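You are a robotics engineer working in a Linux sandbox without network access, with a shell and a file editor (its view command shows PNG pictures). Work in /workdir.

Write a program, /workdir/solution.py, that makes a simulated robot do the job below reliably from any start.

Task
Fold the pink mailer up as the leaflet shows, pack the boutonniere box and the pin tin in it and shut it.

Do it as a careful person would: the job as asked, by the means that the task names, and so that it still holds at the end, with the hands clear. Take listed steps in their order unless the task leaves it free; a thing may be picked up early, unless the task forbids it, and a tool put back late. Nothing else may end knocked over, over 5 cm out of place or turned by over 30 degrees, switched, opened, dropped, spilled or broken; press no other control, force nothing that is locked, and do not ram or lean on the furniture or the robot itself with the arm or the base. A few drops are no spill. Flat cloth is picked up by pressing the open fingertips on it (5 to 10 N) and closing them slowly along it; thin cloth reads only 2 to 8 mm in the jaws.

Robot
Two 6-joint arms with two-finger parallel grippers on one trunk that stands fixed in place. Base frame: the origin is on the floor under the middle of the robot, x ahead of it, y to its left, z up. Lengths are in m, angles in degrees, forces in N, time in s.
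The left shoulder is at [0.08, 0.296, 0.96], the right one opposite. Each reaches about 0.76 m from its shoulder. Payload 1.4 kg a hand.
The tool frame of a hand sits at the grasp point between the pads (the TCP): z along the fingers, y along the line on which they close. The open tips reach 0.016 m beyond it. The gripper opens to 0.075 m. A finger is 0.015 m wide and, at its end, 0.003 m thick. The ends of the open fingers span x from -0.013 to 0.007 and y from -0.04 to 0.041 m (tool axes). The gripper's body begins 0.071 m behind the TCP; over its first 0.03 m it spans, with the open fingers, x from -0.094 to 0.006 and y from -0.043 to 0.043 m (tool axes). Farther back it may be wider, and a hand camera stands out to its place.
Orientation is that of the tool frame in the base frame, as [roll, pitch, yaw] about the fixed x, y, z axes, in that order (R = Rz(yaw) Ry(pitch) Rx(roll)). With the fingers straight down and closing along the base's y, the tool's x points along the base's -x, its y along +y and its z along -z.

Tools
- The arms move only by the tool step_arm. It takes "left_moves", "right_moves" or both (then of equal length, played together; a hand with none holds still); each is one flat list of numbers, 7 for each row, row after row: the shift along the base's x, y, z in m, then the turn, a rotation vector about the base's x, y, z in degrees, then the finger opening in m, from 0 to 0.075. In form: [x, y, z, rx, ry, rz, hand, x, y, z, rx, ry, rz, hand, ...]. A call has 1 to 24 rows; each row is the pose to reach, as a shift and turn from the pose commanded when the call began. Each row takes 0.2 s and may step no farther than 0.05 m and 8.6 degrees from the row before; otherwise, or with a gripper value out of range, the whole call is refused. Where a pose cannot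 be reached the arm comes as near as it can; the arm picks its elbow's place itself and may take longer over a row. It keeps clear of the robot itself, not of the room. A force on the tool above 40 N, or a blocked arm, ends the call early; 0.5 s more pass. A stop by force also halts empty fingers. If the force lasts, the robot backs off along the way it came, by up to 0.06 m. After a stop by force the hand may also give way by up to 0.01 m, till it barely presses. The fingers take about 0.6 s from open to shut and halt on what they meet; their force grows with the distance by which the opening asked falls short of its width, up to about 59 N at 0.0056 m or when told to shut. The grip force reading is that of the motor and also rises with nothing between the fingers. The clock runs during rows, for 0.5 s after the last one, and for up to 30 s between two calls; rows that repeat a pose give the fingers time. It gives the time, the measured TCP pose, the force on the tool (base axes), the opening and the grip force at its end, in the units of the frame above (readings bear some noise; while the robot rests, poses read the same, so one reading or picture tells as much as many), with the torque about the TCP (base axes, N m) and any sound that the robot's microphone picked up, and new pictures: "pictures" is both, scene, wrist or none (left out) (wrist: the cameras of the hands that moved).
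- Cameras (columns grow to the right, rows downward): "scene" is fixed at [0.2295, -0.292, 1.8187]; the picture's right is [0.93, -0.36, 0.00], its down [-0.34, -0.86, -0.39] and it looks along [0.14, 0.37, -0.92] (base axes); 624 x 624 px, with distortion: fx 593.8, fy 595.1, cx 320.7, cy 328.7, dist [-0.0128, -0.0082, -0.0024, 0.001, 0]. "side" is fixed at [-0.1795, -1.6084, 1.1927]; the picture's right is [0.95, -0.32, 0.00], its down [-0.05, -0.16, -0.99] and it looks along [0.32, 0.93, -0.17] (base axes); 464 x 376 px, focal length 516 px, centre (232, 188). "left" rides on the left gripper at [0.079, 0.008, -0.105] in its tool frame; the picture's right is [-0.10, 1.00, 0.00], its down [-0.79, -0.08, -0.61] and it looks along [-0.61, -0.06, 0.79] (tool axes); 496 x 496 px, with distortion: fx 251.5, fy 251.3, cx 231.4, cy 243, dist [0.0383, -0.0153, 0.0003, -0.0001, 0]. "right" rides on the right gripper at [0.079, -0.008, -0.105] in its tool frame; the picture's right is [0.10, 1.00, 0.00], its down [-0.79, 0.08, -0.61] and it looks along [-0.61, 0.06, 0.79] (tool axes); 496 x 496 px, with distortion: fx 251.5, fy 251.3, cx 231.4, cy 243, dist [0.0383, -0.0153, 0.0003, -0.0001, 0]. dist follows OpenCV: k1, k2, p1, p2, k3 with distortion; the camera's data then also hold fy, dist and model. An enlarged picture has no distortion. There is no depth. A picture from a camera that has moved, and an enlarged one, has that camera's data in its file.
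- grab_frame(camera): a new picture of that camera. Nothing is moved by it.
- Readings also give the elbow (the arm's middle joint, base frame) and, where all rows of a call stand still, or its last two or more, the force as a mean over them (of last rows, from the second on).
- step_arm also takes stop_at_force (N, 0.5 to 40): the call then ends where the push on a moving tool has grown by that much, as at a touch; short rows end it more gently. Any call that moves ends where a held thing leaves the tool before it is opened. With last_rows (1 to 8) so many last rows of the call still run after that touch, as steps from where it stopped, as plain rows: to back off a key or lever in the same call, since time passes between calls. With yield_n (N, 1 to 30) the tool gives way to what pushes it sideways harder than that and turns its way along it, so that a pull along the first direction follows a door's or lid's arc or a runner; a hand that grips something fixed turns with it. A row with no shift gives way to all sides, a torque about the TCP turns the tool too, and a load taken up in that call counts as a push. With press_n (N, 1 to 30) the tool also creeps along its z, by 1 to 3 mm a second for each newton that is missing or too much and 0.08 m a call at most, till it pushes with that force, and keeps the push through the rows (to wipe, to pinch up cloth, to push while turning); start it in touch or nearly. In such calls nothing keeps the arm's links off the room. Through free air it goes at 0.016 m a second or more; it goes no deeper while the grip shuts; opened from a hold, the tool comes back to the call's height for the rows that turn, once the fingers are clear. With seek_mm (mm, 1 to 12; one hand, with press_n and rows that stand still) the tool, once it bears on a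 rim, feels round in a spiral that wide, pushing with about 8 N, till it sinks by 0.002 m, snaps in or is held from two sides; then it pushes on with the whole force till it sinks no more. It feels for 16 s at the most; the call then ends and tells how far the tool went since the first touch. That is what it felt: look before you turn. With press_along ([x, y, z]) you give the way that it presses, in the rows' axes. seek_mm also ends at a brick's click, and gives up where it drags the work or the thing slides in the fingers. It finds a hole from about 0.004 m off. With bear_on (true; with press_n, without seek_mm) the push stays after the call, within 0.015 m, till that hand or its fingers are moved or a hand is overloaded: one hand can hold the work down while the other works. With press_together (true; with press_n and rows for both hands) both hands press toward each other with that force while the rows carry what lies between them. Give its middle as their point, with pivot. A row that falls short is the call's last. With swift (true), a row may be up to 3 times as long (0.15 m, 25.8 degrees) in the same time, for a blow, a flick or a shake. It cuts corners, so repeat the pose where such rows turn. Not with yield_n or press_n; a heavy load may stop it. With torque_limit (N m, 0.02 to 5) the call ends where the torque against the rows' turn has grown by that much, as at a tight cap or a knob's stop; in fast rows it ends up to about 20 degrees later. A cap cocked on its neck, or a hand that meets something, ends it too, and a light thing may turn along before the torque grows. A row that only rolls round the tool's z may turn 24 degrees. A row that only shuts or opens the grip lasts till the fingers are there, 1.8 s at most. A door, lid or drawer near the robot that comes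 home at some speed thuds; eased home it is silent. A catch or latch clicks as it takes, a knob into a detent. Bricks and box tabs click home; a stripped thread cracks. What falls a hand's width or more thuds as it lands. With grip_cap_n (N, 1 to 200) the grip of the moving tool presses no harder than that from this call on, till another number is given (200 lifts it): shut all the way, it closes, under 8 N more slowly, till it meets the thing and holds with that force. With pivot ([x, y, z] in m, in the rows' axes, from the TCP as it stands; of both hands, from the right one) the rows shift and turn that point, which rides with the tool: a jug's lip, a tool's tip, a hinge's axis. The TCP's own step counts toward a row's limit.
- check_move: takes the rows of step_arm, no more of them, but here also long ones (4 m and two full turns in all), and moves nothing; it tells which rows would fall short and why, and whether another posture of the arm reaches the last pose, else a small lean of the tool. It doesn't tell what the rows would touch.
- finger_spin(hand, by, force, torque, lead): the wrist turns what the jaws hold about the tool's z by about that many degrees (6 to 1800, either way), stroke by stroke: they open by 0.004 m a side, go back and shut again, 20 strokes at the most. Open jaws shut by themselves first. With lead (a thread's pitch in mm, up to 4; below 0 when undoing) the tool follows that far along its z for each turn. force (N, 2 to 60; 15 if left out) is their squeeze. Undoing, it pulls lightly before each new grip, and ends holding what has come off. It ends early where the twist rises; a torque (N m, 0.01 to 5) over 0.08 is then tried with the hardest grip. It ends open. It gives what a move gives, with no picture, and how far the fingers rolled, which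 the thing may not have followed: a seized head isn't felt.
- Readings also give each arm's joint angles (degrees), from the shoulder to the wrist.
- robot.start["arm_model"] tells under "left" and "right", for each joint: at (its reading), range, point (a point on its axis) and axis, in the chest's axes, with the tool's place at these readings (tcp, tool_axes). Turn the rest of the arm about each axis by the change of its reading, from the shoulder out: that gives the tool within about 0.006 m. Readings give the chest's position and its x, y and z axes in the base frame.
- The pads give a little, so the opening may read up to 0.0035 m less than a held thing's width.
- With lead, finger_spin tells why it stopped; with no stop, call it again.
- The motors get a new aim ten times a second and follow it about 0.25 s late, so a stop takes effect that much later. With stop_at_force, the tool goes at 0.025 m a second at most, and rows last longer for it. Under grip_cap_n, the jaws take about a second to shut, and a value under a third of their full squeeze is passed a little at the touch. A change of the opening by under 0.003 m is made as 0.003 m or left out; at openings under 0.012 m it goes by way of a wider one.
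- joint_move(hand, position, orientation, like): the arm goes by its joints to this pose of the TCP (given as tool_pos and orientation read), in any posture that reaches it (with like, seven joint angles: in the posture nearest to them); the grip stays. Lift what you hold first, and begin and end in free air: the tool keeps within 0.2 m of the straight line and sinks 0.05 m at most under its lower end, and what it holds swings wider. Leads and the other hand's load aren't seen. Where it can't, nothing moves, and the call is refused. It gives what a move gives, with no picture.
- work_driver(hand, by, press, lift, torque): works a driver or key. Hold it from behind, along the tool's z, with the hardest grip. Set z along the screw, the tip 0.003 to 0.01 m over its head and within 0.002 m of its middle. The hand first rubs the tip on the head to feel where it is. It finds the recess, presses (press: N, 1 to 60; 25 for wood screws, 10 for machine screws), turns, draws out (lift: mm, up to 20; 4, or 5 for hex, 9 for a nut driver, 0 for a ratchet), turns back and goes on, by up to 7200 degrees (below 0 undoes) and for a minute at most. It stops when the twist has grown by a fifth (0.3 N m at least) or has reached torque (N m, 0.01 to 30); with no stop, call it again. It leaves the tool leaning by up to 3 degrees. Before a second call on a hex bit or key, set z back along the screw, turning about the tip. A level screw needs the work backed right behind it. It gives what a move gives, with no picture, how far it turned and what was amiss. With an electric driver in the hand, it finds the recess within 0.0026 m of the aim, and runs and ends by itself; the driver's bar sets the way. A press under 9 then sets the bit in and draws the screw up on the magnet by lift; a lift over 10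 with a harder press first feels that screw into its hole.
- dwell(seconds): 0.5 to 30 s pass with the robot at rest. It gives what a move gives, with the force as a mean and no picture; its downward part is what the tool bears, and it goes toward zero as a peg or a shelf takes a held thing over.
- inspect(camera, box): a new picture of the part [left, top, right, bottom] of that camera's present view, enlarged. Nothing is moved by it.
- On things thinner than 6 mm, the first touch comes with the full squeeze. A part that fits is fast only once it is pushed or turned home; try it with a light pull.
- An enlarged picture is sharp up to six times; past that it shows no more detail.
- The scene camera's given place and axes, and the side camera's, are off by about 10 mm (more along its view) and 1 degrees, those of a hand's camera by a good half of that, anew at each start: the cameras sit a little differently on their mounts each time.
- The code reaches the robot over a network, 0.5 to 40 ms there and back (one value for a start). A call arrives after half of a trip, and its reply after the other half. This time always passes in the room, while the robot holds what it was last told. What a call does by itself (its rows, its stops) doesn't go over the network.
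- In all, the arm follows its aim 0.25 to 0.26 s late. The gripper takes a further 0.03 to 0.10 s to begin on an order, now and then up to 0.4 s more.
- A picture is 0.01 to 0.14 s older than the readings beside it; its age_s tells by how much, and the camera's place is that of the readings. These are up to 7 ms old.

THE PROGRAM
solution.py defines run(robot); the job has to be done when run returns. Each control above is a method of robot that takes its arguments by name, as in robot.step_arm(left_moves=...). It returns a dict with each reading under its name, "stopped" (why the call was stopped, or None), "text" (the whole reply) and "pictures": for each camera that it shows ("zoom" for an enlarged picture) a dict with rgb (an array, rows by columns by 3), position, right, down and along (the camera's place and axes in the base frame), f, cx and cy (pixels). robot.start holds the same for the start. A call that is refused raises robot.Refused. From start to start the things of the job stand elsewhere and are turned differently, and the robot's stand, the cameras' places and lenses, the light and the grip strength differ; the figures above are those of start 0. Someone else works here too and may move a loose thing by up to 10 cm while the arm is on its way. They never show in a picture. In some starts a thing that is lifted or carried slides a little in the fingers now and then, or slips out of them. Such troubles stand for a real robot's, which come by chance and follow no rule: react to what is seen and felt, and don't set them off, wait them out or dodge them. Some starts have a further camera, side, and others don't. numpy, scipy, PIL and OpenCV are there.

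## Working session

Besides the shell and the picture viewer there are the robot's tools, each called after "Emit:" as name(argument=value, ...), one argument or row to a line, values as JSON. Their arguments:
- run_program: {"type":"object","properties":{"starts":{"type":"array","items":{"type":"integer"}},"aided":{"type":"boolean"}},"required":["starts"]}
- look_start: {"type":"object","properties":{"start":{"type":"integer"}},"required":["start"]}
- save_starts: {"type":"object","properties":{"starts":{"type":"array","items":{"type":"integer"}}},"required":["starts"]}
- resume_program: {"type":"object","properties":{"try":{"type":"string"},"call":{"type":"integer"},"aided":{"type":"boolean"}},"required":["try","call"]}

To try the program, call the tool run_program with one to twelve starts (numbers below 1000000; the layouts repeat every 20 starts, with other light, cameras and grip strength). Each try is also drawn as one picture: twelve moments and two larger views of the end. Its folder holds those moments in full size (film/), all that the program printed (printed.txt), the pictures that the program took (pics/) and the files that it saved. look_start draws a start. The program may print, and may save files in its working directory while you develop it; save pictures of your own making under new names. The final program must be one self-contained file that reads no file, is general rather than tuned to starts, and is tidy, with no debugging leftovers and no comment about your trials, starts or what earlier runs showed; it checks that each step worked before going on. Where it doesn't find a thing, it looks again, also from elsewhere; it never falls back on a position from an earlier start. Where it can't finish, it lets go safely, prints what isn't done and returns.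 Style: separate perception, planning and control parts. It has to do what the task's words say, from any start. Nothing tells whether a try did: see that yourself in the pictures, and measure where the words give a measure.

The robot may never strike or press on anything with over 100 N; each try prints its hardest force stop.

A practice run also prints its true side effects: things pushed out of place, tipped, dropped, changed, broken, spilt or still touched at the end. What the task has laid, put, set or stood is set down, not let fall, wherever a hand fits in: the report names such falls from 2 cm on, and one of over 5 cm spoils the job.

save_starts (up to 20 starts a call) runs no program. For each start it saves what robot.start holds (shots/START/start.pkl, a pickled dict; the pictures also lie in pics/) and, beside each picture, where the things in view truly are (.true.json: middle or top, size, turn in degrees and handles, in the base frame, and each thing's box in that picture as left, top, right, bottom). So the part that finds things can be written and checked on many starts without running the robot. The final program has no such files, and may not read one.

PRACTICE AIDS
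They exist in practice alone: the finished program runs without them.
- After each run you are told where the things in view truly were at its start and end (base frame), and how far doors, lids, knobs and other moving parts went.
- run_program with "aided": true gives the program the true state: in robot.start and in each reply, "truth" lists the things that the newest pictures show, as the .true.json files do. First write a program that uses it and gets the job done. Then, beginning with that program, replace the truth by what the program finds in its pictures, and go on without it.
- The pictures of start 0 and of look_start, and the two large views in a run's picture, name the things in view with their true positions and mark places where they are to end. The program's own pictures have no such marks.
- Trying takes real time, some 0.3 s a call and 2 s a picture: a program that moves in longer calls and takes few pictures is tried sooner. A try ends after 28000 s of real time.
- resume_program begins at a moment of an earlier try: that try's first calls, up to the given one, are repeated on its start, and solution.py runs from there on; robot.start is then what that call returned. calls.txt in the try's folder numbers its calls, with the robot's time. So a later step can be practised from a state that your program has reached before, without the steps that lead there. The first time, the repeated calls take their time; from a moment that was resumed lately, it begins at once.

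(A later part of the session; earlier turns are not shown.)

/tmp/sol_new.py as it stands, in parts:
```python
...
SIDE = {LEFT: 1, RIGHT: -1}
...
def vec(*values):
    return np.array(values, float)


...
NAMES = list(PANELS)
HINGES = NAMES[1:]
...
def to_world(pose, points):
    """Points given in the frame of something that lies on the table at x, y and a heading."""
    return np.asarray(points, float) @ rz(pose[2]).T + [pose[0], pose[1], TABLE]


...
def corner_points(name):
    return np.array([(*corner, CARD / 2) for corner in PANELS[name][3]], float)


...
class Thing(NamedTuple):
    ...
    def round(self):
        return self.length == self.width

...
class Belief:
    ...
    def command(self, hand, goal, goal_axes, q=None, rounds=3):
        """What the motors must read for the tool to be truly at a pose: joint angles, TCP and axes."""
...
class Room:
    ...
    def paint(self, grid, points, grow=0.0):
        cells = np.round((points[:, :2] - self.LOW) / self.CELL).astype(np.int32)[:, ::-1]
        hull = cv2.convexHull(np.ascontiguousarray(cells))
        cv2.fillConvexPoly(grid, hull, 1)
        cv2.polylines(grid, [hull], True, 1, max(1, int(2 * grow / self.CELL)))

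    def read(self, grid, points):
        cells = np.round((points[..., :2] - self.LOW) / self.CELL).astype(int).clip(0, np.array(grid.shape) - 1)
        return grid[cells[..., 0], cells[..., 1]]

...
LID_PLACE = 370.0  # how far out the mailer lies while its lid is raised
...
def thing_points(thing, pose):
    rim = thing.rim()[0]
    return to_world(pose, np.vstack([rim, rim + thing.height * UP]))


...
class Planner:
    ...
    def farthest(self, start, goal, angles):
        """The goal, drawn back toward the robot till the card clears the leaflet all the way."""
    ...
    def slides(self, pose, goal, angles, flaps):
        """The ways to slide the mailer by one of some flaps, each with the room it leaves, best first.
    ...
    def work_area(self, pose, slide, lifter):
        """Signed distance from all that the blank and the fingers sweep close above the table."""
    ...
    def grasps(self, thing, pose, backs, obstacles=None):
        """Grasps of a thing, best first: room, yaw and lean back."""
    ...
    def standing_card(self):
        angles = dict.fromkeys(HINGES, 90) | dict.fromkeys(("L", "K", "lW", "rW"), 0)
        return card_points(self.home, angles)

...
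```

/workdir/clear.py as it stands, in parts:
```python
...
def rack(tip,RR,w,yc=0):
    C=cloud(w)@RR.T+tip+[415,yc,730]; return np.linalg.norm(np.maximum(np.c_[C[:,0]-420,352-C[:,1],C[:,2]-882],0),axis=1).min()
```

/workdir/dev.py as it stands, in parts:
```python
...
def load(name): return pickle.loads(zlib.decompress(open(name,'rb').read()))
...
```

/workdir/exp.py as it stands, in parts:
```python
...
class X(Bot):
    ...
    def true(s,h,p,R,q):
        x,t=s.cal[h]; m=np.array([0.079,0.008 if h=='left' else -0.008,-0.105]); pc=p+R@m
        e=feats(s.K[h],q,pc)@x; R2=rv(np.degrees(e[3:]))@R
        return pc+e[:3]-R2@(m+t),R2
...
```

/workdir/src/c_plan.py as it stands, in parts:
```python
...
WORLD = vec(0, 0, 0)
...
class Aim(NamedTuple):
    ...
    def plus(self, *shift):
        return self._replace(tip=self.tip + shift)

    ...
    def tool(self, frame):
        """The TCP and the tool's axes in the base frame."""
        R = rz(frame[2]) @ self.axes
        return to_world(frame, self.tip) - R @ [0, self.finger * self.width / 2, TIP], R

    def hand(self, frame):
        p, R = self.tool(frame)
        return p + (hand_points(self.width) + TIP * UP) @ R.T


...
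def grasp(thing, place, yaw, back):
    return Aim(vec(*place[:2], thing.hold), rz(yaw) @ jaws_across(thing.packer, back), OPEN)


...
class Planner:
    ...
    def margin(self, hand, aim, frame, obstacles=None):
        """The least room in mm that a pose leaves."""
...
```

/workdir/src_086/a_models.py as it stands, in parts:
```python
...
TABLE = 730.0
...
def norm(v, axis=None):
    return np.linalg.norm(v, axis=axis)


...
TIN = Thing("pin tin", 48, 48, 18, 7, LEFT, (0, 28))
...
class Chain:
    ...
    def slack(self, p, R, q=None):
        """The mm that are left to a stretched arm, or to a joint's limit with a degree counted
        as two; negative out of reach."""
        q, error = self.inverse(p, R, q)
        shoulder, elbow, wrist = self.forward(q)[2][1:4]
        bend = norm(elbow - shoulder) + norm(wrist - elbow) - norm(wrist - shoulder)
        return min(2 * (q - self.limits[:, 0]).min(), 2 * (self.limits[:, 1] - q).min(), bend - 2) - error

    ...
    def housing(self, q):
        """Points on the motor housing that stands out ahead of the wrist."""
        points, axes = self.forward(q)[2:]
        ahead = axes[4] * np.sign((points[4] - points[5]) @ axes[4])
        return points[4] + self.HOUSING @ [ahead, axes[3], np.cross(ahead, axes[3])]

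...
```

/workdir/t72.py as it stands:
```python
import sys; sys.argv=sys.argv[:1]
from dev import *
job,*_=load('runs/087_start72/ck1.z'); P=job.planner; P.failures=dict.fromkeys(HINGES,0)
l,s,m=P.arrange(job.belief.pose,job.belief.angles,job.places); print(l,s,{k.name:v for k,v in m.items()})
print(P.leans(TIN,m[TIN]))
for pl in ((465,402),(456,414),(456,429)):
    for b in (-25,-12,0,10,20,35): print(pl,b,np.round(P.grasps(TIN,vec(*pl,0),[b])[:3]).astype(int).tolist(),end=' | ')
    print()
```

```bash
cd /workdir && sed -n 292,560p src/c_plan.py; sed -n 380,420p src/e_job.py; sed -n 860,910p src/e_job.py
```

```text
# ---- Room for the hands, and where things are to lie


def thing_points(thing, pose):
    rim = thing.rim()[0]
    return to_world(pose, np.vstack([rim, rim + thing.height * UP]))


def grasp(thing, place, yaw, back):
    return Aim(vec(*place[:2], thing.hold), rz(yaw) @ jaws_across(thing.packer, back), OPEN)


def berth(thing, stray):
    """The hand that sets a thing down in the mailer. stray is the pose there of a box that
    slipped in by itself; if that lies in the tin's place, the tin goes on top of it."""
    spot = vec(*thing.berth, CARD)
    if stray is not None and norm((thing_points(BOX, stray) - spot)[:, :2], 1).min() < thing.width / 2 + 8:
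        spot = vec(*stray[:2], CARD + BOX.height)
    return Aim(spot + (thing.hold + 0.5) * UP, jaws_across(thing.packer, 35), jaws=thing.width - 16)


def raised(pose, angles):
    """The points of the card that stand up from the table, or None."""
    points = card_points(pose, angles)
    points = points[points[:, 2] > TABLE + 35]
    return points if len(points) else None


def near_pose(pose, goal, shift, turn):
    return norm((pose - goal)[:2]) < shift and abs(pose[2] - goal[2]) < turn


def glide(start, goal, count):
    """Poses on the straight way from one to another."""
    return [start + (goal - start) * u for u in np.linspace(0, 1, count)]


class Slide(NamedTuple):
    """How the flat blank is brought before the robot: the flap that serves as its handle, the
    hand that prises it, the leans back for prising and for holding, and where it is slid to."""
    flap: str
    priser: str
    prise_back: float
    hold_back: float
    goal: np.ndarray


class Planner:
    """Chooses postures and places from the arms' reach and the map of the table."""

    def __init__(self, belief, room):
        self.belief, self.chains, self.room = belief, belief.chains, room
        self.home = vec(425, np.clip(room.right + 255, -10, 45), 0)
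        self.failures = dict.fromkeys(HINGES, 0)

    def margin(self, hand, aim, frame, obstacles=None):
        """The least room in mm that a pose leaves."""
        q, p, R = self.belief.command(hand, *aim.tool(frame), rounds=1)
        points = np.vstack([aim.hand(frame), self.chains[hand].housing(q)])
        trunk = norm(np.c_[points[:, 0] - 150, np.abs(points[:, 2] - 850) - 22].clip(0), 1).min()
        rooms = [self.chains[hand].slack(p, R, q), trunk - 26, self.room.clearance(points).min()]
        if obstacles is not None:
            gap = norm(points[:, None] - obstacles[None], 2).min() - 12
            rooms.append(min(gap, 8 * gap))
        return min(rooms)

    def farthest(self, start, goal, angles):
        """The goal, drawn back toward the robot till the card clears the leaflet all the way."""
        def room(pose):
            points = np.vstack([on_panel(angles, k, corner_points(k)) for k in ("K", "lW", "rW")])
            return self.room.clearance(to_world(pose, points)).min()

        goal, need = goal.copy(), min(8, room(start) - 2)
        while goal[0] > 275 and min(map(room, glide(start, goal, 8)[1:])) < need:
            goal[0] -= 5
        return goal

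    def best_back(self, hand, aims, backs, liked, obstacles=None):
        """Of the leans back, the one that leaves most room; aims gives (aim, frame) pairs for one."""
        rooms = [min(self.margin(hand, aim, frame, obstacles) for aim, frame in aims(back)) for back in backs]
        return max((min(room, 30) - abs(back - liked) / 6, back) for room, back in zip(rooms, backs))

    def prise(self, flap, pose, angles):
        """Room, lean back and hand for prising a flap."""
        def aims(back):
            return [(prise_path(flap, hand, back)[0](roll), pose) for roll in (-3, 16, 34)]

        choices = []
        for hand in SIDE:
            room, back = self.best_back(hand, aims, (-10, 0, 10, 20, 30, 38), 12, raised(pose, angles))
            choices.append((room - 3 * (hand != side_of(flap)), back, hand))
        return max(choices)

    def lift(self, wing, pose):
        """The lean back for holding a wing, and the angle to which the wrist can then lift the lid."""
        def merit(back):
            scoop = scoop_path(wing, 20, back)
            path = lift_path(scoop(1), wing, {})
            room = min(self.margin(hand, aim, pose) for aim in (scoop(0), scoop_entry(wing, 20, back)))
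            top = next((a - 5 for a in range(50, 86, 5) if self.margin(hand, path(a), pose) < 6), 85)
            return top + 5 * min(room - 6, 0), back, max(top, 55)

        hand = side_of(wing)
        return max(map(merit, (-8, -4, 0, 4, 8)))[1:]

    def slides(self, pose, goal, angles, flaps):
        """The ways to slide the mailer by one of some flaps, each with the room it leaves, best first.
        The hand leans far back only for a side flap that it cannot reach otherwise. A flap by which
        sliding has failed more than once counts for less."""
        def aims(back):
            path = scoop_path(flap, 20, back)
            return [(aim, place) for aim in (scoop_entry(flap, 20, back), path(1)) for place in (pose, goal)]

        choices = []
        for flap in flaps:
            room, prise_back, priser = self.prise(flap, pose, angles)
            hold_room, hold_back = self.best_back(side_of(flap), aims, (-8, 0, 8, 16), 4)
            if hold_room < 6 and flap[1] == "I":
                far_room, far_back = self.best_back(side_of(flap), aims, (24, 32), 4)
                hold_room, hold_back = max((hold_room, hold_back), (min(far_room, 6), far_back))
            room = min(room, hold_room) if angles.get(flap, 0) < RAISED else hold_room
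            room -= 25 * max(0, self.failures[flap] - 1)
            choices.append((room, Slide(flap, priser, prise_back, hold_back, goal)))
        return sorted(choices, key=lambda choice: -choice[0])

    def lid_room(self, hand, pose):
        """The room that a hand has behind the lid, where the blank lies flat and further out."""
        swings = (behind_lid(hand, 24), pose), (behind_lid(hand, 58), vec(LID_PLACE, *self.home[1:]))
        return min(self.margin(hand, aim, frame) for (path, beside, start), frame in swings
                   for aim in (beside, path(start)))

    def arrange(self, pose, angles, places):
        """The hand that is to lift the lid, how to bring the flat blank before the robot (None if it
        lies there), and the places to which things must first be moved. Only the lifter's wing
        may be bent up. The right hand is the second choice, as the box needs that side."""
        goal = self.farthest(pose, vec(LID_PLACE, *self.home[1:]), {})
        placed, plans = near_pose(pose, goal, 22, 5), []
        goal = pose if placed else goal
        for lifter in [hand for hand in SIDE if angles[hand[0] + "W"] > RAISED] or SIDE:
            lid_room = self.lid_room(lifter, goal)
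            for room, slide in self.slides(pose, goal, angles, [lifter[0] + "W", *(() if placed else ("lI", "rI"))]):
                area = self.work_area(pose, slide, lifter)
                spots = {thing: next(self.parking(thing, area), None)
                         for thing, place in places.items() if not self.may_stay(thing, place, area)}
                moves = {thing: spot for thing, spot in spots.items() if spot is not None}
                merit = min(room, lid_room + 14, 14) - 25 * len(spots) + 23 * len(moves) + 2 * SIDE[lifter]
                plans.append((merit, lifter, None if placed else slide, moves))
        return max(plans, key=lambda plan: plan[0])[1:]

    def work_area(self, pose, slide, lifter):
        """Signed distance from all that the blank and the fingers sweep close above the table."""
        swept = np.zeros(self.room.bare.shape, np.uint8)
        way = glide(pose, slide.goal, 12)
        for place in way + glide(slide.goal, self.home, 6):
            for name in NAMES:
                if place[0] <= max(pose[0], slide.goal[0]) or "L" not in lineage(name):
                    self.room.paint(swept, to_world(place, corner_points(name)))
        wing, holder = lifter[0] + "W", OTHER[lifter]
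        aims = [(scoop_path(slide.flap, 20, slide.hold_back)(1), place) for place in way]
        aims += [(prise_path(slide.flap, slide.priser, slide.prise_back)[0](0), pose),
                 (prise_path(wing, lifter, 30)[0](0), slide.goal),
                 (prise_path(holder[0] + "I", holder, 12)[0](0), slide.goal)]
        for flap, back, place in (slide.flap, slide.hold_back, pose), (wing, 0, slide.goal):
            aims += [(scoop_path(flap, 20, back)(0).plus(0, y * SIDE[side_of(flap)], 0), place) for y in (0, 28)]
        for wall, place in (24, slide.goal), (58, vec(LID_PLACE, *self.home[1:])):
            path, beside, start = behind_lid(lifter, wall)
            aims += [(beside, place), (path(start), place)]
        for hand, s in SIDE.items():
            folding = [wall_path(hand, raise_stages(16))(0).plus(0, 20 * s, 0),
                       front_path(hand, 18)(18).plus(-18, 0, 0),
                       ear_path(hand, "F", {"F": 80})(-20),
                       ear_path(hand, "B", {"B": 90})(-20).plus(4, 45 * s, 0)]
            aims += [(aim, self.home) for aim in folding]
        for aim, frame in aims:
            points = aim.hand(frame)
            self.room.paint(swept, points[points[:, 2] < max(TABLE + 31, points[:, 2].min() + 1)])
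        return self.room.distances(swept == 0)

    def grasps(self, thing, pose, backs, obstacles=None):
        """Grasps of a thing, best first: room, yaw and lean back."""
        hand, found = thing.packer, []
        for yaw in range(-100, 101, 20) if thing.round else [wrap(pose[2], 180) + k for k in (-180, 0, 180)]:
            for back in backs if abs(yaw) < 150 else []:
                aim = grasp(thing, pose, yaw, back)
                room = min(self.margin(hand, aim.plus(0, 0, up), WORLD, obstacles) for up in (0, 35, 70))
                found.append((min(room, 35) - abs(yaw) / 30 - abs(back - 20) / 30, yaw, back))
        return sorted(found, reverse=True)

    def leans(self, thing, spot):
        """The leans back with which a thing can be set down at a spot."""
        return [back for back in (-25, 0, 20, 35) if self.grasps(thing, spot, [back])[0][0] > 0] or [35]

    def halt(self, thing, place, spot, x=380):
        """Where a thing is set down and grasped anew on its way out to a spot; None unless it lies
        so near the robot that no lean back suits both ends."""
        if place[0] < x - 20 and spot[0] > x + 20 and self.grasps(thing, place, self.leans(thing, spot))[0][0] < 0:
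            return vec(x, np.interp(x, [place[0], spot[0]], [place[1], spot[1]]), spot[2])
        return None

    def release(self, thing, spot, grip, back):
        """The hand that sets a thing down at a spot, turned little from how it gripped."""
        ends = [(room, grasp(thing, spot, yaw, back)) for room, yaw, _ in self.grasps(thing, spot, [back])]
        _, end = max(ends, key=lambda end: min(end[0], 15) - norm(rotvec(end[1].axes @ grip.axes.T)) / 10)
        return end._replace(jaws=grip.jaws)

    def drawing(self, thing, pose, obstacles):
        """Fingertips on top of a thing and the way to draw it in; None unless it lies far out."""
        def at(back):
            axes = rz(np.degrees(np.arctan2(away[1], away[0]))) @ jaws_across(hand, back)
            return Aim(top + standoff(axes, UP), axes, 12)

        hand, along = thing.packer, rz(pose[2])[:, 0]
        away = self.chains[hand].away(pose)
        top = vec(*pose[:2], thing.height) - along * (along @ away) * (thing.length - thing.width) / 2
        room, back = self.best_back(hand, lambda back: [(at(back).plus(0, 0, up), WORLD) for up in (0, 30)],
                                    (20, 30, 40, 48), 30, obstacles)
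        far = norm(pose[:2] - self.chains[hand].points[1, :2]) > 525
        return (at(back), -75 * away) if far and room > -15 else None

    def way_for(self, thing, pose):
        """How far the mailer must go aside for the hand that takes a thing close to it."""
        s = SIDE[thing.packer]
        return vec(0, -s * np.clip(215 - s * (pose[1] - self.home[1]), 0, 100), 0)

    def standing_card(self):
        angles = dict.fromkeys(HINGES, 90) | dict.fromkeys(("L", "K", "lW", "rW"), 0)
        return card_points(self.home, angles)

    def may_stay(self, thing, pose, area):
        """Whether a thing lies out of the way and can be packed from there."""
        return (self.room.read(area, thing_points(thing, pose)).min() > 6
                and self.grasps(thing, pose, [35], self.standing_card())[0][0] > 4)

    def parking(self, thing, area=None):
        """Places for a thing beside the mailer and outside an area, from the handiest on."""
        s, support = SIDE[thing.packer], self.room.distances(self.room.bare)
        area = support if area is None else area
        spots = np.array([(x, self.home[1] + s * y, yaw) for x in range(300, 661, 12) for y in range(165, 400, 12)
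                          for yaw in ([0] if thing.round else (0, 30, -30))], float)
        costs = norm(spots - [550, self.home[1] + s * 235, 0], 1)
        for i, spot in enumerate(spots):
            rim = to_world(spot, thing.rim()[0][::3])
            room = min(self.room.read(area, rim).min() - 4, self.room.read(support, rim).min())
            costs[i] += 8 * max(0, 14 - room) if room > 0 else np.inf
        for i in np.argsort(costs)[:60]:
            if costs[i] < np.inf and self.grasps(thing, spots[i], [35], self.standing_card())[0][0] > 15:
                yield spots[i]
        return 1 < arms.jaws(hand, 0, 25) < 7

    def drag(self, slide):
        """Slide the mailer along the table by a flap."""
        hand, arms, flap = side_of(slide.flap), self.arms, slide.flap
        for _ in range(2 if self.scoop(flap, slide.hold_back) else 0):
            held, start = arms.here(hand), self.belief.pose
            arms.resync(hand)
            arms.play({hand: [arms.row_for(hand, held, pose) for pose in glide(start, slide.goal, 6)]}, 10, 2.5)
            self.belief.expect_pose(slide.goal, 8, 4)
            self.look(**{flap: (40, 20, 52)})
            if self.lies_at(slide.goal, 6, 2):
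                break
        arms.jaws(hand, 8)
        path = scoop_path(flap, 20, slide.hold_back)
        arms.move(hand, [path(u) for u in (0.75, 0.5, 0.25, 0)] + [path(0).plus(0, 35 * SIDE[hand], 3)], step=6)
        self.withdraw(hand)
        self.look(*SIDE, shift=6, **{flap: (24, 0, 40)})

    def lies_at(self, goal, shift, turn):
        return near_pose(self.belief.pose, goal, shift, turn)

    def position(self):
        for _ in range(5):
            self.first, slide, moves = self.planner.arrange(self.belief.pose, self.belief.angles, self.places)
            for thing, spot in moves.items():
                self.park(thing, spot)
            if slide is None:
                return
            self.planner.failures[slide.flap] += 1
            self.prise(slide.flap)
            self.drag(slide)
            self.planner.failures[slide.flap] = 0
            for thing, place in self.places.items():
                seen = self.seek("scene", thing, place[:2], (120, 120))
                self.places[thing] = place if seen is None else seen
        raise Unfinished("the blank does not lie where it can be folded")

    # ---- Back and front wall

    def swing_lid(self, top, seconds, rest):
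        if self.angle("L") < 84:
            raise Blocked("the lid has sprung up")

    # ---- All of it

    def find_again(self):
        """Look with every hinge in doubt that is not latched; if that fails, with the arms aside."""
        doubts = {k: (a, a - 30, min(a + 20, 120)) for k, a in self.belief.angles.items()
                  if k not in self.eyes.fixed and k[1:] != "T" and abs(a) > 4}
        try:
            self.look(*SIDE, shift=8, **doubts)
        except Lost:
            self.stand_aside()
            try:
                self.look(shift=8, **doubts)
            finally:
                self.come_in()
                self.withdraw(*SIDE)

    def do(self, step):
        """Run a step; after a mishap, back off, look, and take the step up again."""
        reason = None
        for _ in range(5):
            try:
                if reason and self.planner:
                    self.find_again()
                return step()
            except Mishap as why:
                reason = why
                self.back_off(*SIDE)
        raise Unfinished(reason)


def run(robot):
    job = Job(robot)
    steps = job.steps()
    for index, (_, step) in enumerate(steps):
        try:
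            job.do(step)
        except (Unfinished, robot.Refused, ValueError, cv2.error) as why:
            job.back_off(*SIDE)
            print(f"Stopped: {why}. Not done:", "; ".join(name for name, _ in steps[index:]))
            return
    print("The mailer is folded, packed and shut.")
```

```bash
cd /workdir && ls runs | tail -30; python3 t72.py; cat runs/078_start52/printed.txt | head -20; grep -n "class Room" -A60 src/b_percept.py
```

```text
082_start54
082_start55
082_start56
082_start60
082_start61
082_start65
082_start79
083_start0
083_start19
083_start6
083_start9
084_start1
084_start9
085_start19
086_start62
086_start63
086_start64
086_start67
086_start68
086_start71
086_start72
086_start76
086_start77
086_start78
086_start80
086_start86
087_start62
087_start72
087_start78
088_start62
right Slide(flap='rW', priser='left', prise_back=38, hold_back=8, goal=array([370., -10.,   0.])) {'boutonniere box': array([ 660., -247.,    0.]), 'pin tin': array([600., 263.,   0.])}
[20, 35]
(465, 402) -25 [[-10, -60, -25], [-11, -80, -25], [-12, -100, -25]] | (465, 402) -12 [[-17, 0, -12], [-22, -20, -12], [-23, -40, -12]] | (465, 402) 0 [[-24, 0, 0], [-29, -20, 0], [-32, -100, 0]] | (465, 402) 10 [[-30, -100, 10], [-33, 20, 10], [-33, -20, 10]] | (465, 402) 20 [[-33, 20, 20], [-33, -20, 20], [-34, -100, 20]] | (465, 402) 35 [[-12, 100, 35], [-31, 80, 35], [-33, 20, 35]] | 
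(456, 414) -25 [[-10, -60, -25], [-11, -40, -25], [-11, -80, -25]] | (456, 414) -12 [[-22, -20, -12], [-24, -80, -12], [-29, 0, -12]] | (456, 414) 0 [[-39, 0, 0], [-40, -100, 0], [-41, -20, 0]] | (456, 414) 10 [[-33, -20, 10], [-40, -100, 10], [-45, 20, 10]] | (456, 414) 20 [[-41, -20, 20], [-45, 20, 20], [-47, 100, 20]] | (456, 414) 35 [[-24, 100, 35], [-43, 80, 35], [-45, 20, 35]] | 
(456, 429) -25 [[-12, -60, -25], [-12, -80, -25], [-17, -100, -25]] | (456, 429) -12 [[-31, -20, -12], [-31, -60, -12], [-31, -40, -12]] | (456, 429) 0 [[-40, -100, 0], [-41, -20, 0], [-42, -40, 0]] | (456, 429) 10 [[-40, -100, 10], [-49, -20, 10], [-55, -40, 10]] | (456, 429) 20 [[-51, -100, 20], [-57, -20, 20], [-57, 40, 20]] | (456, 429) 35 [[-40, 100, 35], [-57, 20, 35], [-58, 40, 35]] | 
The mailer is folded, packed and shut.
538:class Room:
539-    """A map of the table from the scene camera. Wherever a ray ends on bare wood, it is free."""
540-
541-    CELL, LOW, HIGH = 4.0, vec(0, -560), vec(960, 720)
542-    TALLEST, FLOWER_HEADS, LEAFLET_SLOPE = 165.0, 135.0, 0.52
543-
544-    def __init__(self, view, covers):
545-        """covers: convex sets of points for what lies on the table and is known already."""
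546-        self.view = view
547-        self.xs, self.ys = (np.arange(low, high, self.CELL) for low, high in zip(self.LOW, self.HIGH))
548-        bare = cv2.morphologyEx(self.bare_at(TABLE, covers), cv2.MORPH_OPEN, np.ones((3, 3), np.uint8))
549-        rack = np.zeros_like(bare)
550-        for low, high in self.flowers(covers):
551-            self.paint(rack, view.cast(np.array([(x, y, z) for x in (low[0], high[0]) for y in (low[1], high[1])
552-                                                 for z in (TABLE, TABLE + self.FLOWER_HEADS)])))
553-        rack = cv2.morphologyEx(rack, cv2.MORPH_CLOSE, np.ones((13, 13), np.uint8)) > 0
554-        _, labels, stats, _ = cv2.connectedComponentsWithStats(bare)
555-        self.bare = labels == 1 + stats[1:, cv2.CC_STAT_AREA].argmax()
556-        self.right = np.median(self.ys[self.bare[self.bare.sum(1) > 100].argmax(1)])
557-        self.front = np.median(self.xs[self.bare[:, self.bare.sum(0) > 60].argmax(0)])
558-        beyond = (self.xs[:, None] < self.front + 20) | (self.ys[None] < self.right + 20)
559-        self.bare &= ~rack
560-        self.distance = self.distances(self.bare | beyond & ~rack)
561-
562-    def bare_at(self, z, covers):
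563-        """The cells of a level plane through which bare wood or a known thing is seen."""
564-        bare = (self.view.from_above(self.view.bare, self.xs, self.ys, z) > 0.3).astype(np.uint8)
565-        for points in covers:
566-            self.paint(bare, self.view.cast(points, z), 10)
567-        return cv2.morphologyEx(bare, cv2.MORPH_CLOSE, np.ones((3, 3), np.uint8))
568-
569-    def flowers(self, covers):
570-        """The rack looks like the table, but its flowers tell where it is: a square for each head."""
571-        z = TABLE + self.FLOWER_HEADS
572-        seen = self.view.from_above(np.ones_like(self.view.bare), self.xs, self.ys, z) > 0.9
573-        blobs = cv2.connectedComponentsWithStats((seen & (self.bare_at(z, covers) == 0)).astype(np.uint8))[2]
574-        for column, row, wide, high, area in blobs[1:]:
575-            size = self.CELL * vec(high, wide)
576-            middle = self.LOW + self.CELL * vec(row - 0.5, column - 0.5) + size / 2
577-            if middle[1] > 320 and 20 < area < 400:
578-                yield middle - np.maximum(size / 2 + 3, 28), middle + np.maximum(size / 2 + 3, 28)
579-
580-    def distances(self, free):
581-        """Signed distance of each cell from what is not free."""
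582-        inside, outside_ = (cv2.distanceTransform(m.astype(np.uint8), cv2.DIST_L2, 5) for m in (free, ~free))
583-        return (inside - outside_) * self.CELL
584-
585-    def paint(self, grid, points, grow=0.0):
586-        cells = np.round((points[:, :2] - self.LOW) / self.CELL).astype(np.int32)[:, ::-1]
587-        hull = cv2.convexHull(np.ascontiguousarray(cells))
588-        cv2.fillConvexPoly(grid, hull, 1)
589-        cv2.polylines(grid, [hull], True, 1, max(1, int(2 * grow / self.CELL)))
590-
591-    def read(self, grid, points):
592-        cells = np.round((points[..., :2] - self.LOW) / self.CELL).astype(int).clip(0, np.array(grid.shape) - 1)
593-        return grid[cells[..., 0], cells[..., 1]]
594-
595-    def clearance(self, points):
596-        """How far points stay from the rack, the flowers, the leaflet and all that is unseen."""
597-        seen = self.read(self.distance, self.view.cast(points))
598-        lean = np.where(points[:, 0] > 540, self.LEAFLET_SLOPE, 0) * (points[:, 2] - TABLE)
```

```bash
cd /workdir && sed -n 595,606p src/b_percept.py; ls runs/087_start72 runs/087_start72/pics | head -60; cat runs/087_start72/log.txt | cut -c1-220 | head -60; ls runs/078_start52 runs/078_start52/film; ls runs | grep -E "start(12|32|52|72)$"
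```

```text
    def clearance(self, points):
        """How far points stay from the rack, the flowers, the leaflet and all that is unseen."""
        seen = self.read(self.distance, self.view.cast(points))
        lean = np.where(points[:, 0] > 540, self.LEAFLET_SLOPE, 0) * (points[:, 2] - TABLE)
        below = self.read(self.distance, points - np.outer(lean, [1, 0, 0]))
        above = np.where(points[:, 1] > 330, points[:, 2] - TABLE - self.TALLEST, -np.inf)
        return np.maximum(np.maximum(seen, below), above)


class Mishap(Exception):
    """Something went otherwise than planned; the robot can back off, look and try again."""

runs/087_start72:
calls.txt
ck0.sig
ck0.z
ck1.sig
ck1.z
film
film.png
log.txt
looks
pics
printed.txt
solution.py

runs/087_start72/pics:
000_left.json
000_left.png
000_right.json
000_right.png
000_scene.json
000_scene.png
000_side.json
000_side.png
002_scene.json
002_scene.png
003_zoom.json
003_zoom.png
005_left.json
005_left.png
005_right.json
005_right.png
006_left.json
006_left.png
006_right.json
006_right.png
008_left.json
008_left.png
008_right.json
008_right.png
009_left.json
009_left.png
009_right.json
009_right.png
011_left.json
011_left.png
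011_right.json
011_right.png
012_left.json
012_left.png
012_right.json
012_right.png
016_scene.json
016_scene.png
017_zoom.json
017_zoom.png
019_left.json
019_left.png
019_right.json
019_right.png
020_left.json
[0 t0] ===== 0 find the mailer
[3 t4] look survey s [86] [409.8 143.9 -25.2] d[-12.2  -5.1  -0.2]  cpu0.0
[14 t26] look survey s [86] [409.5 143.7 -25.1] d[-12.5  -5.3  -0.1]  cpu0.0
[25 t49] look survey s [86] [409.8 143.8 -25.1] d[-12.2  -5.2  -0.1]  cpu0.1
[33 t66] find survey bou None [ 513.  -152.     9.5] true [ 515. -144.   11.   12.]
[33 t66] find survey pin None [465. 402.   0.] true [456. 414.  99.   9.]
[36 t66] look survey slr [85, 94, 100] [425.9 141.  -26. ] d[ 3.8 -8.1 -1.1]  cpu0.2
[36 t66] ===== 1 slide the mailer before the robot
[40 t82] find position>park>pick bou right [ 513.5 -152.    10. ] true [ 515. -144.   11.   12.]
[45 t89] jaws position>park>pick r 30 15 -> 45.1 
[53 t98] jaws position>park>set_down r 54 200 -> 54.1 
[56 t104] check left hand would fall short: row 3, 4 (row 3: joint 4 at its end (1 is at the shoulder); short by 0.058 m and 167.0 degrees; another posture of the arm
[60 t114] find position>park>pick pin left [456.  429.5   0. ] true [456. 414.  99.   9.]
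[62 t121] UNFINISHED the pin tin is out of reach
runs/078_start52:
calls.txt
film
film.png
pics
printed.txt
solution.py

runs/078_start52/film:
00_0s.png
01_43s.png
02_94s.png
03_154s.png
04_245s.png
05_385s.png
06_577s.png
07_696s.png
08_860s.png
09_1116s.png
10_1374s.png
11_1505s.png
070_start12
073_start32
077_start32
078_start52
086_start72
087_start72
```

```bash
cd /workdir && cat > t72b.py <<'EOF'
import sys; sys.argv=sys.argv[:1]
from dev import *
job,*_=load('runs/087_start72/ck1.z'); P=job.planner; P.failures=dict.fromkeys(HINGES,0)
print(job.belief.pose,job.places,P.home)
R=P.room
v=R.view
img=v.rgb if hasattr(v,'rgb') else None
print([k for k in v.__dict__])
# plans
pose,angles,places=job.belief.pose,job.belief.angles,job.places
goal = P.farthest(pose, vec(LID_PLACE, *P.home[1:]), {})
for lifter in SIDE:
    lid_room=P.lid_room(lifter,goal)
    for room,slide in P.slides(pose,goal,angles,[lifter[0]+'W','lI','rI']):
        area=P.work_area(pose,slide,lifter)
        print(lifter,round(lid_room),round(room),slide,{t.name:(round(float(R.read(area,thing_points(t,p)).min())),round(P.grasps(t,p,[35],P.standing_card())[0][0])) for t,p in places.items()})
m=np.zeros(R.bare.shape+(3,),np.uint8); m[R.bare]=(200,200,200)
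for n in NAMES:
    g=np.zeros(R.bare.shape,np.uint8); R.paint(g,to_world(pose,corner_points(n))); m[g>0]=(200,100,255)
for t,p in places.items():
    g=np.zeros(R.bare.shape,np.uint8); R.paint(g,thing_points(t,p)); m[g>0]=(255,100,0)
cv2.imwrite('map72.png',cv2.resize(m[::-1,::-1],None,fx=3,fy=3,interpolation=cv2.INTER_NEAREST))
EOF
python3 t72b.py
```

```text
[425.9 141.  -26. ] {Thing(name='boutonniere box', length=90, width=46, height=24, hold=11, packer='right', berth=(3, -27)): array([ 513. , -152. ,    9.5]), Thing(name='pin tin', length=48, width=48, height=18, hold=7, packer='left', berth=(0, 28)): array([465., 402.,   0.])} [425. -10.   0.]
['hand', 'arm', 'width', 'given', 'position', 'axes', 'focal', 'centre', 'distortion', 'size', 'rgb', 'magenta', 'pink', 'wood', 'light', 'robot', 'blue', 'bare', 'warm', 'white']
left 28 -5 Slide(flap='rI', priser='left', prise_back=10, hold_back=0, goal=array([370., -10.,   0.])) {'boutonniere box': (-26, -77), 'pin tin': (16, -12)}
left 28 -53 Slide(flap='lI', priser='left', prise_back=10, hold_back=32, goal=array([370., -10.,   0.])) {'boutonniere box': (-26, -77), 'pin tin': (12, -12)}
left 28 -116 Slide(flap='lW', priser='left', prise_back=38, hold_back=16, goal=array([370., -10.,   0.])) {'boutonniere box': (-26, -77), 'pin tin': (16, -12)}
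right 43 23 Slide(flap='rW', priser='left', prise_back=38, hold_back=8, goal=array([370., -10.,   0.])) {'boutonniere box': (-60, -77), 'pin tin': (16, -12)}
right 43 -5 Slide(flap='rI', priser='left', prise_back=10, hold_back=0, goal=array([370., -10.,   0.])) {'boutonniere box': (-60, -77), 'pin tin': (16, -12)}
right 43 -53 Slide(flap='lI', priser='left', prise_back=10, hold_back=32, goal=array([370., -10.,   0.])) {'boutonniere box': (-60, -77), 'pin tin': (12, -12)}
```

View /workdir/map72.png

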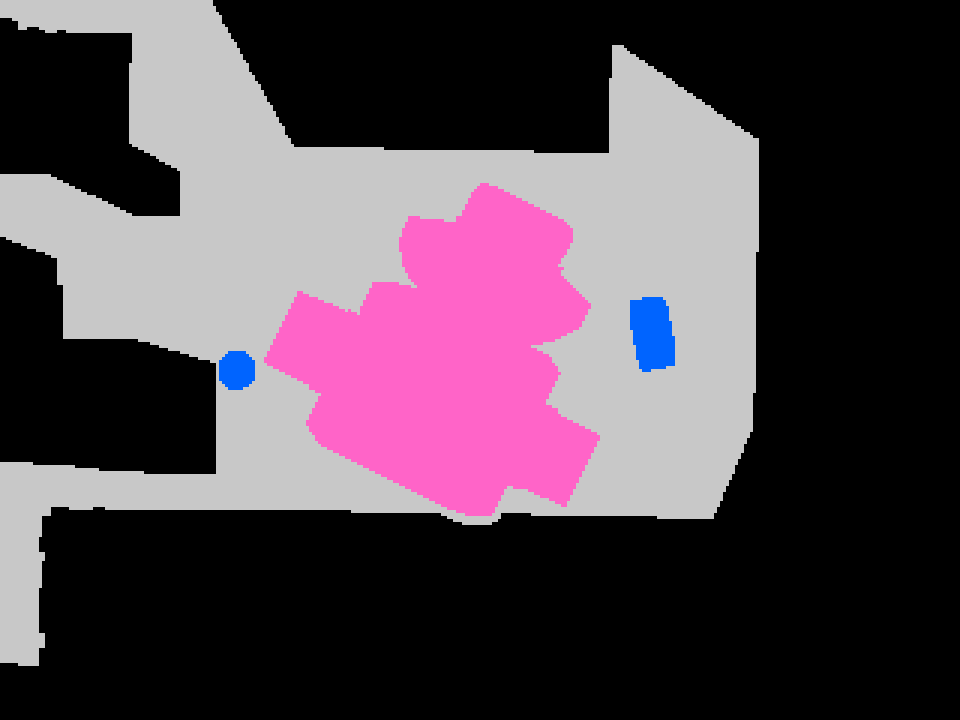

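```bash
cd /workdir && python3 - <<'EOF'
import cv2,glob,numpy as np
fs=sorted(glob.glob('runs/087_start72/pics/*.png')); print([f.split('/')[-1] for f in fs][-16:])
a=cv2.imread([f for f in fs if 'scene' in f][3]); b=cv2.imread([f for f in fs if 'left' in f][-1])
c=cv2.imread([f for f in fs if 'left' in f][-2])
cv2.imwrite('m72.png',np.hstack([cv2.resize(x,(620,620)) for x in (a,c,b)]))
EOF
cat shots/12/pics/000_scene.true.json | python3 -c "
import json,sys
d=json.load(sys.stdin)
for t in (d if isinstance(d,list) else d.get('things',d)):
    if 'mailer' not in t['name']: print({k:v for k,v in t.items() if k!='box'})"
```

```text
['033_right.png', '034_left.png', '034_right.png', '036_left.png', '036_right.png', '037_left.png', '037_right.png', '039_left.png', '039_right.png', '040_left.png', '040_right.png', '043_zoom.png', '044_left.png', '045_zoom.png', '050_right.png', '076_left.png']
{'name': 'boutonniere box', 'centre': [0.515, -0.144, 0.742], 'size': [0.09, 0.046, 0.024], 'yaw': 11.0, 'tilt': 0, 'foot_top_z': [0.73, 0.754]}
{'name': 'pin tin', 'centre': [0.456, 0.414, 0.739], 'size': [0.048, 0.048, 0.018], 'yaw': 99.0, 'tilt': 0, 'foot_top_z': [0.73, 0.748]}
{'name': 'short red rose', 'centre': [0.346, 0.559, 0.808], 'size': [0.046, 0.046, 0.14], 'yaw': -90.0, 'tilt': 1, 'foot_top_z': [0.737, 0.879]}
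{'name': 'short cream rose', 'centre': [0.346, 0.483, 0.808], 'size': [0.046, 0.046, 0.14], 'yaw': -90.0, 'tilt': 1, 'foot_top_z': [0.737, 0.879]}
{'name': 'short red rose', 'centre': [0.436, 0.559, 0.808], 'size': [0.046, 0.046, 0.14], 'yaw': -90.0, 'tilt': 1, 'foot_top_z': [0.737, 0.879]}
{'name': 'short cream rose', 'centre': [0.436, 0.483, 0.808], 'size': [0.046, 0.046, 0.14], 'yaw': -90.0, 'tilt': 1, 'foot_top_z': [0.737, 0.879]}
{'name': 'rose rack', 'centre': [0.39, 0.522, 0.755], 'size': [0.12, 0.14, 0.05], 'yaw': -90.0, 'tilt': 0, 'foot_top_z': [0.73, 0.78]}
{'name': 'tube cap', 'centre': [0.39, 0.683, 0.736], 'size': [0.02, 0.02, 0.013], 'yaw': -90.0, 'tilt': 0, 'foot_top_z': [0.73, 0.743]}
{'name': 'tube cap', 'centre': [0.39, 0.743, 0.736], 'size': [0.02, 0.02, 0.013], 'yaw': -90.0, 'tilt': 0, 'foot_top_z': [0.73, 0.743]}
{'name': 'hat box', 'centre': [0.57, 0.773, 0.779], 'size': [0.16, 0.16, 0.098], 'yaw': -90.0, 'tilt': 0, 'foot_top_z': [0.73, 0.828]}
```

View /workdir/m72.png

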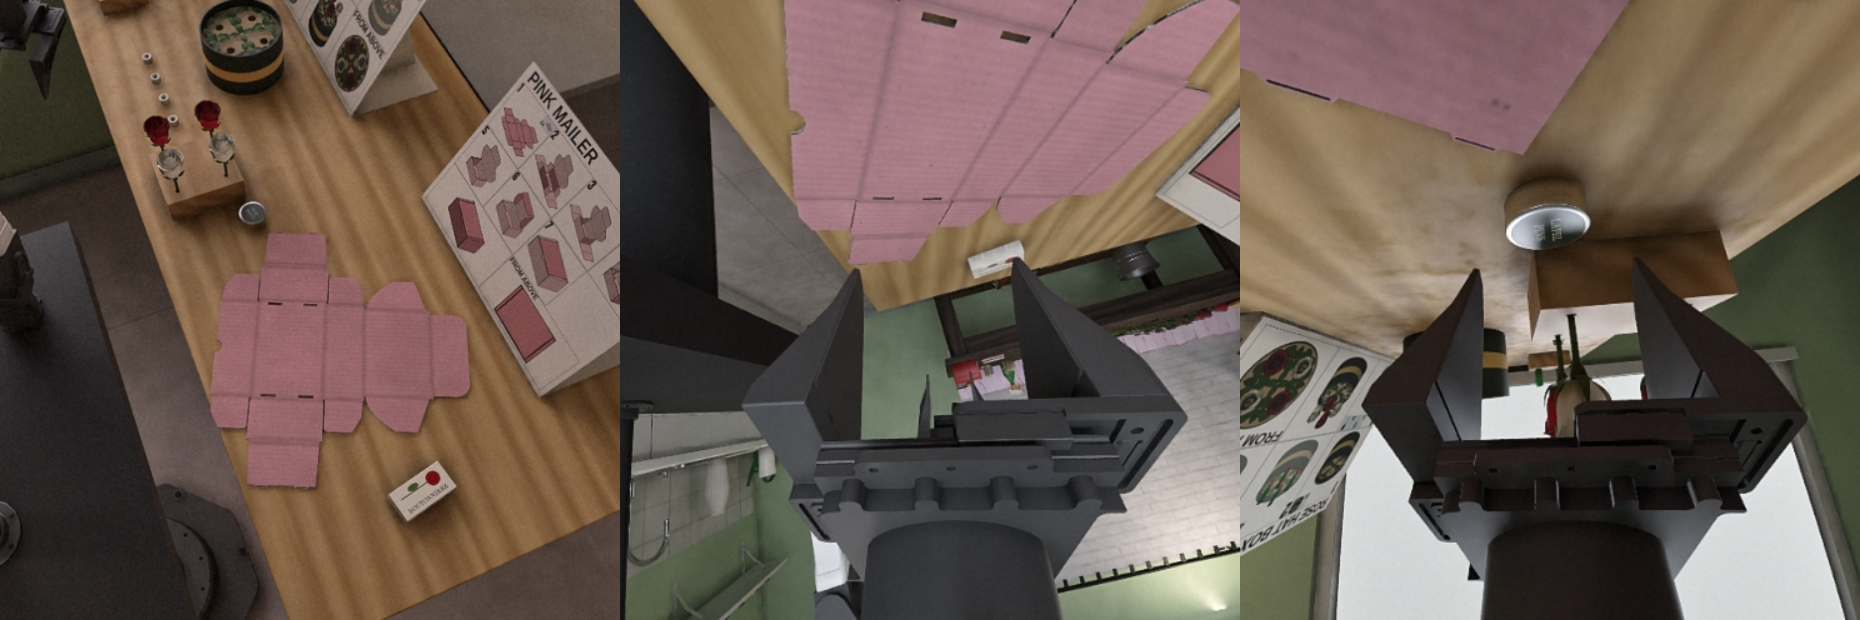

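```bash
cd /workdir && grep -n "HAND\b\|HAND_\|def jaws_across\|def jaws_along" -A7 src/a_models.py | head -80; sed -n 44,53p src/c_plan.py; cat > t72c.py <<'EOF'
import sys; sys.argv=sys.argv[:1]
from dev import *
import json
job,*_=load('runs/087_start72/ck1.z'); P=job.planner; P.failures=dict.fromkeys(HINGES,0)
def true_room(pts,rack=(390,522),half=(70,60)):
    z=pts[:,2]-TABLE
    d=np.c_[np.abs(pts[:,0]-rack[0])-half[0],np.abs(pts[:,1]-rack[1])-half[1],z-50]
    r=[norm(d.clip(0),1).min()]
    h=[]
    for x,y in ((436,483),(346,483),(436,559)):
        rad=np.hypot(pts[:,0]-x,pts[:,1]-y)
        h.append((np.hypot((rad-23).clip(0),(np.abs(z-127)-22).clip(0))+np.minimum(0,np.maximum(rad-23,np.abs(z-127)-22))).min())
    return r[0],min(h)
pl=vec(456,414,0)
rows=[]
for back in (-32,-25,0,20,35,42):
    for yaw in range(-120,121,20):
        aim=grasp(TIN,pl,yaw,back); tr=[];sl=[];m=[]
        for up in (0,18,35,55,70,100,130,170):
            a=aim.plus(0,0,up); q,p,R=job.belief.command('left',*a.tool(WORLD),rounds=1)
            pts=np.vstack([a.hand(WORLD),P.chains['left'].housing(q)])
            tr.append(true_room(pts)); sl.append(P.chains['left'].slack(p,R,q)); m.append(P.margin('left',a,WORLD))
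        tr=np.min(tr,0); rows.append((round(min(tr)),back,yaw,tr.round(),round(min(sl[:5])),round(min(m[:5])),round(float((aim.hand(WORLD)[20:,2]-TABLE).min()))))
for r in sorted(rows,key=lambda r:-min(r[0],r[4]))[:25]: print(r)
for s in range(20):
    d=json.load(open(f'shots/{s}/pics/000_scene.true.json')); d=d if isinstance(d,list) else d['things']
    T={t['name']:t for t in d}
    print(s,{k:(np.array(T[k]['centre'][:2])*1000).round().tolist() for k in ('pin tin','rose rack') if k in T})
EOF
python3 t72c.py
```

```text
66:def jaws_across(hand, back=0, out=0):
67-    """Jaws close along Y; the hand leans back toward the robot and out to its own side."""
68-    return rx(-out * SIDE[hand]) @ ry(-back) @ DOWN
69-
70-
71:def jaws_along(hand, out=0, back=0):
72-    """Jaws close along X with the camera outboard; the hand leans out and back."""
73-    return ry(-back) @ rx(-out * SIDE[hand]) @ rz(-90 * SIDE[hand]) @ DOWN
74-
75-
76-# The card, in the mailer's frame: origin under the middle of the base, X toward the lid.
77-# F front wall, B back wall, L lid, K tuck; with l or r before them: FE and BE ears,
78-# O outer wall, T wall top, I inner wall, W wing. Each: parent, hinge point, way out, outline.
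    def tool(self, frame):
        """The TCP and the tool's axes in the base frame."""
        R = rz(frame[2]) @ self.axes
        return to_world(frame, self.tip) - R @ [0, self.finger * self.width / 2, TIP], R

    def hand(self, frame):
        p, R = self.tool(frame)
        return p + (hand_points(self.width) + TIP * UP) @ R.T


(33, 42, 100, array([49., 33.]), 45, -8, 24)
(27, -32, -80, array([50., 27.]), 71, -2, 6)
(25, -32, -60, array([37., 25.]), 28, -2, 6)
(22, -32, -100, array([36., 22.]), 33, -2, 6)
(19, 42, 80, array([34., 19.]), 97, -28, 24)
(18, 35, 100, array([44., 18.]), 53, -20, 26)
(11, -25, -80, array([49., 11.]), 72, -7, 20)
(10, 35, 80, array([29., 10.]), 103, -40, 26)
(9, -25, -100, array([36.,  9.]), 28, -7, 20)
(9, -25, -60, array([36.,  9.]), 40, -7, 20)
(9, 20, -60, array([30.,  9.]), 74, -76, 31)
(19, 35, 120, array([33., 19.]), 7, -12, 26)
(9, -25, -40, array([22.,  9.]), 5, -8, 20)
(0, 0, -20, array([7., 0.]), 62, -40, 35)
(-2, 0, -40, array([22., -2.]), 66, -40, 35)
(-3, 42, 60, array([20., -3.]), 104, -40, 24)
(-4, 20, 120, array([24., -4.]), 26, -40, 31)
(-6, 35, -60, array([ 0., -6.]), 61, -84, 26)
(33, 42, 120, array([37., 33.]), -6, -6, 24)
(-7, 0, 120, array([ 9., -7.]), 46, -68, 35)
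(-8, 0, 0, array([ 0., -8.]), 60, -38, 35)
(-8, 20, -80, array([32., -8.]), 31, -83, 31)
(-9, 0, -80, array([49., -9.]), 50, -40, 35)
(-9, 20, -20, array([ 0., -9.]), 117, -41, 31)
(-9, 42, -60, array([ 0., -9.]), 54, -80, 24)
0 {'pin tin': [299.0, 377.0]}
1 {'pin tin': [509.0, 418.0]}
2 {'pin tin': [448.0, 316.0], 'rose rack': [240.0, 522.0]}
3 {'pin tin': [489.0, 353.0]}
4 {'pin tin': [576.0, 253.0], 'rose rack': [290.0, 522.0]}
5 {'pin tin': [287.0, 394.0], 'rose rack': [240.0, 522.0]}
6 {'pin tin': [477.0, 454.0], 'rose rack': [340.0, 522.0]}
7 {'pin tin': [532.0, 373.0], 'rose rack': [290.0, 572.0]}
8 {'pin tin': [502.0, 304.0], 'rose rack': [240.0, 422.0]}
9 {'pin tin': [280.0, 375.0]}
10 {'pin tin': [494.0, 301.0], 'rose rack': [290.0, 422.0]}
11 {'pin tin': [546.0, 275.0], 'rose rack': [290.0, 472.0]}
12 {'pin tin': [456.0, 414.0], 'rose rack': [390.0, 522.0]}
13 {'pin tin': [590.0, 391.0], 'rose rack': [340.0, 422.0]}
14 {'pin tin': [621.0, 407.0], 'rose rack': [390.0, 572.0]}
15 {'pin tin': [408.0, 294.0]}
16 {'pin tin': [476.0, 327.0], 'rose rack': [290.0, 422.0]}
17 {'pin tin': [478.0, 308.0], 'rose rack': [240.0, 472.0]}
18 {'pin tin': [246.0, 363.0]}
19 {'pin tin': [375.0, 327.0]}
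```

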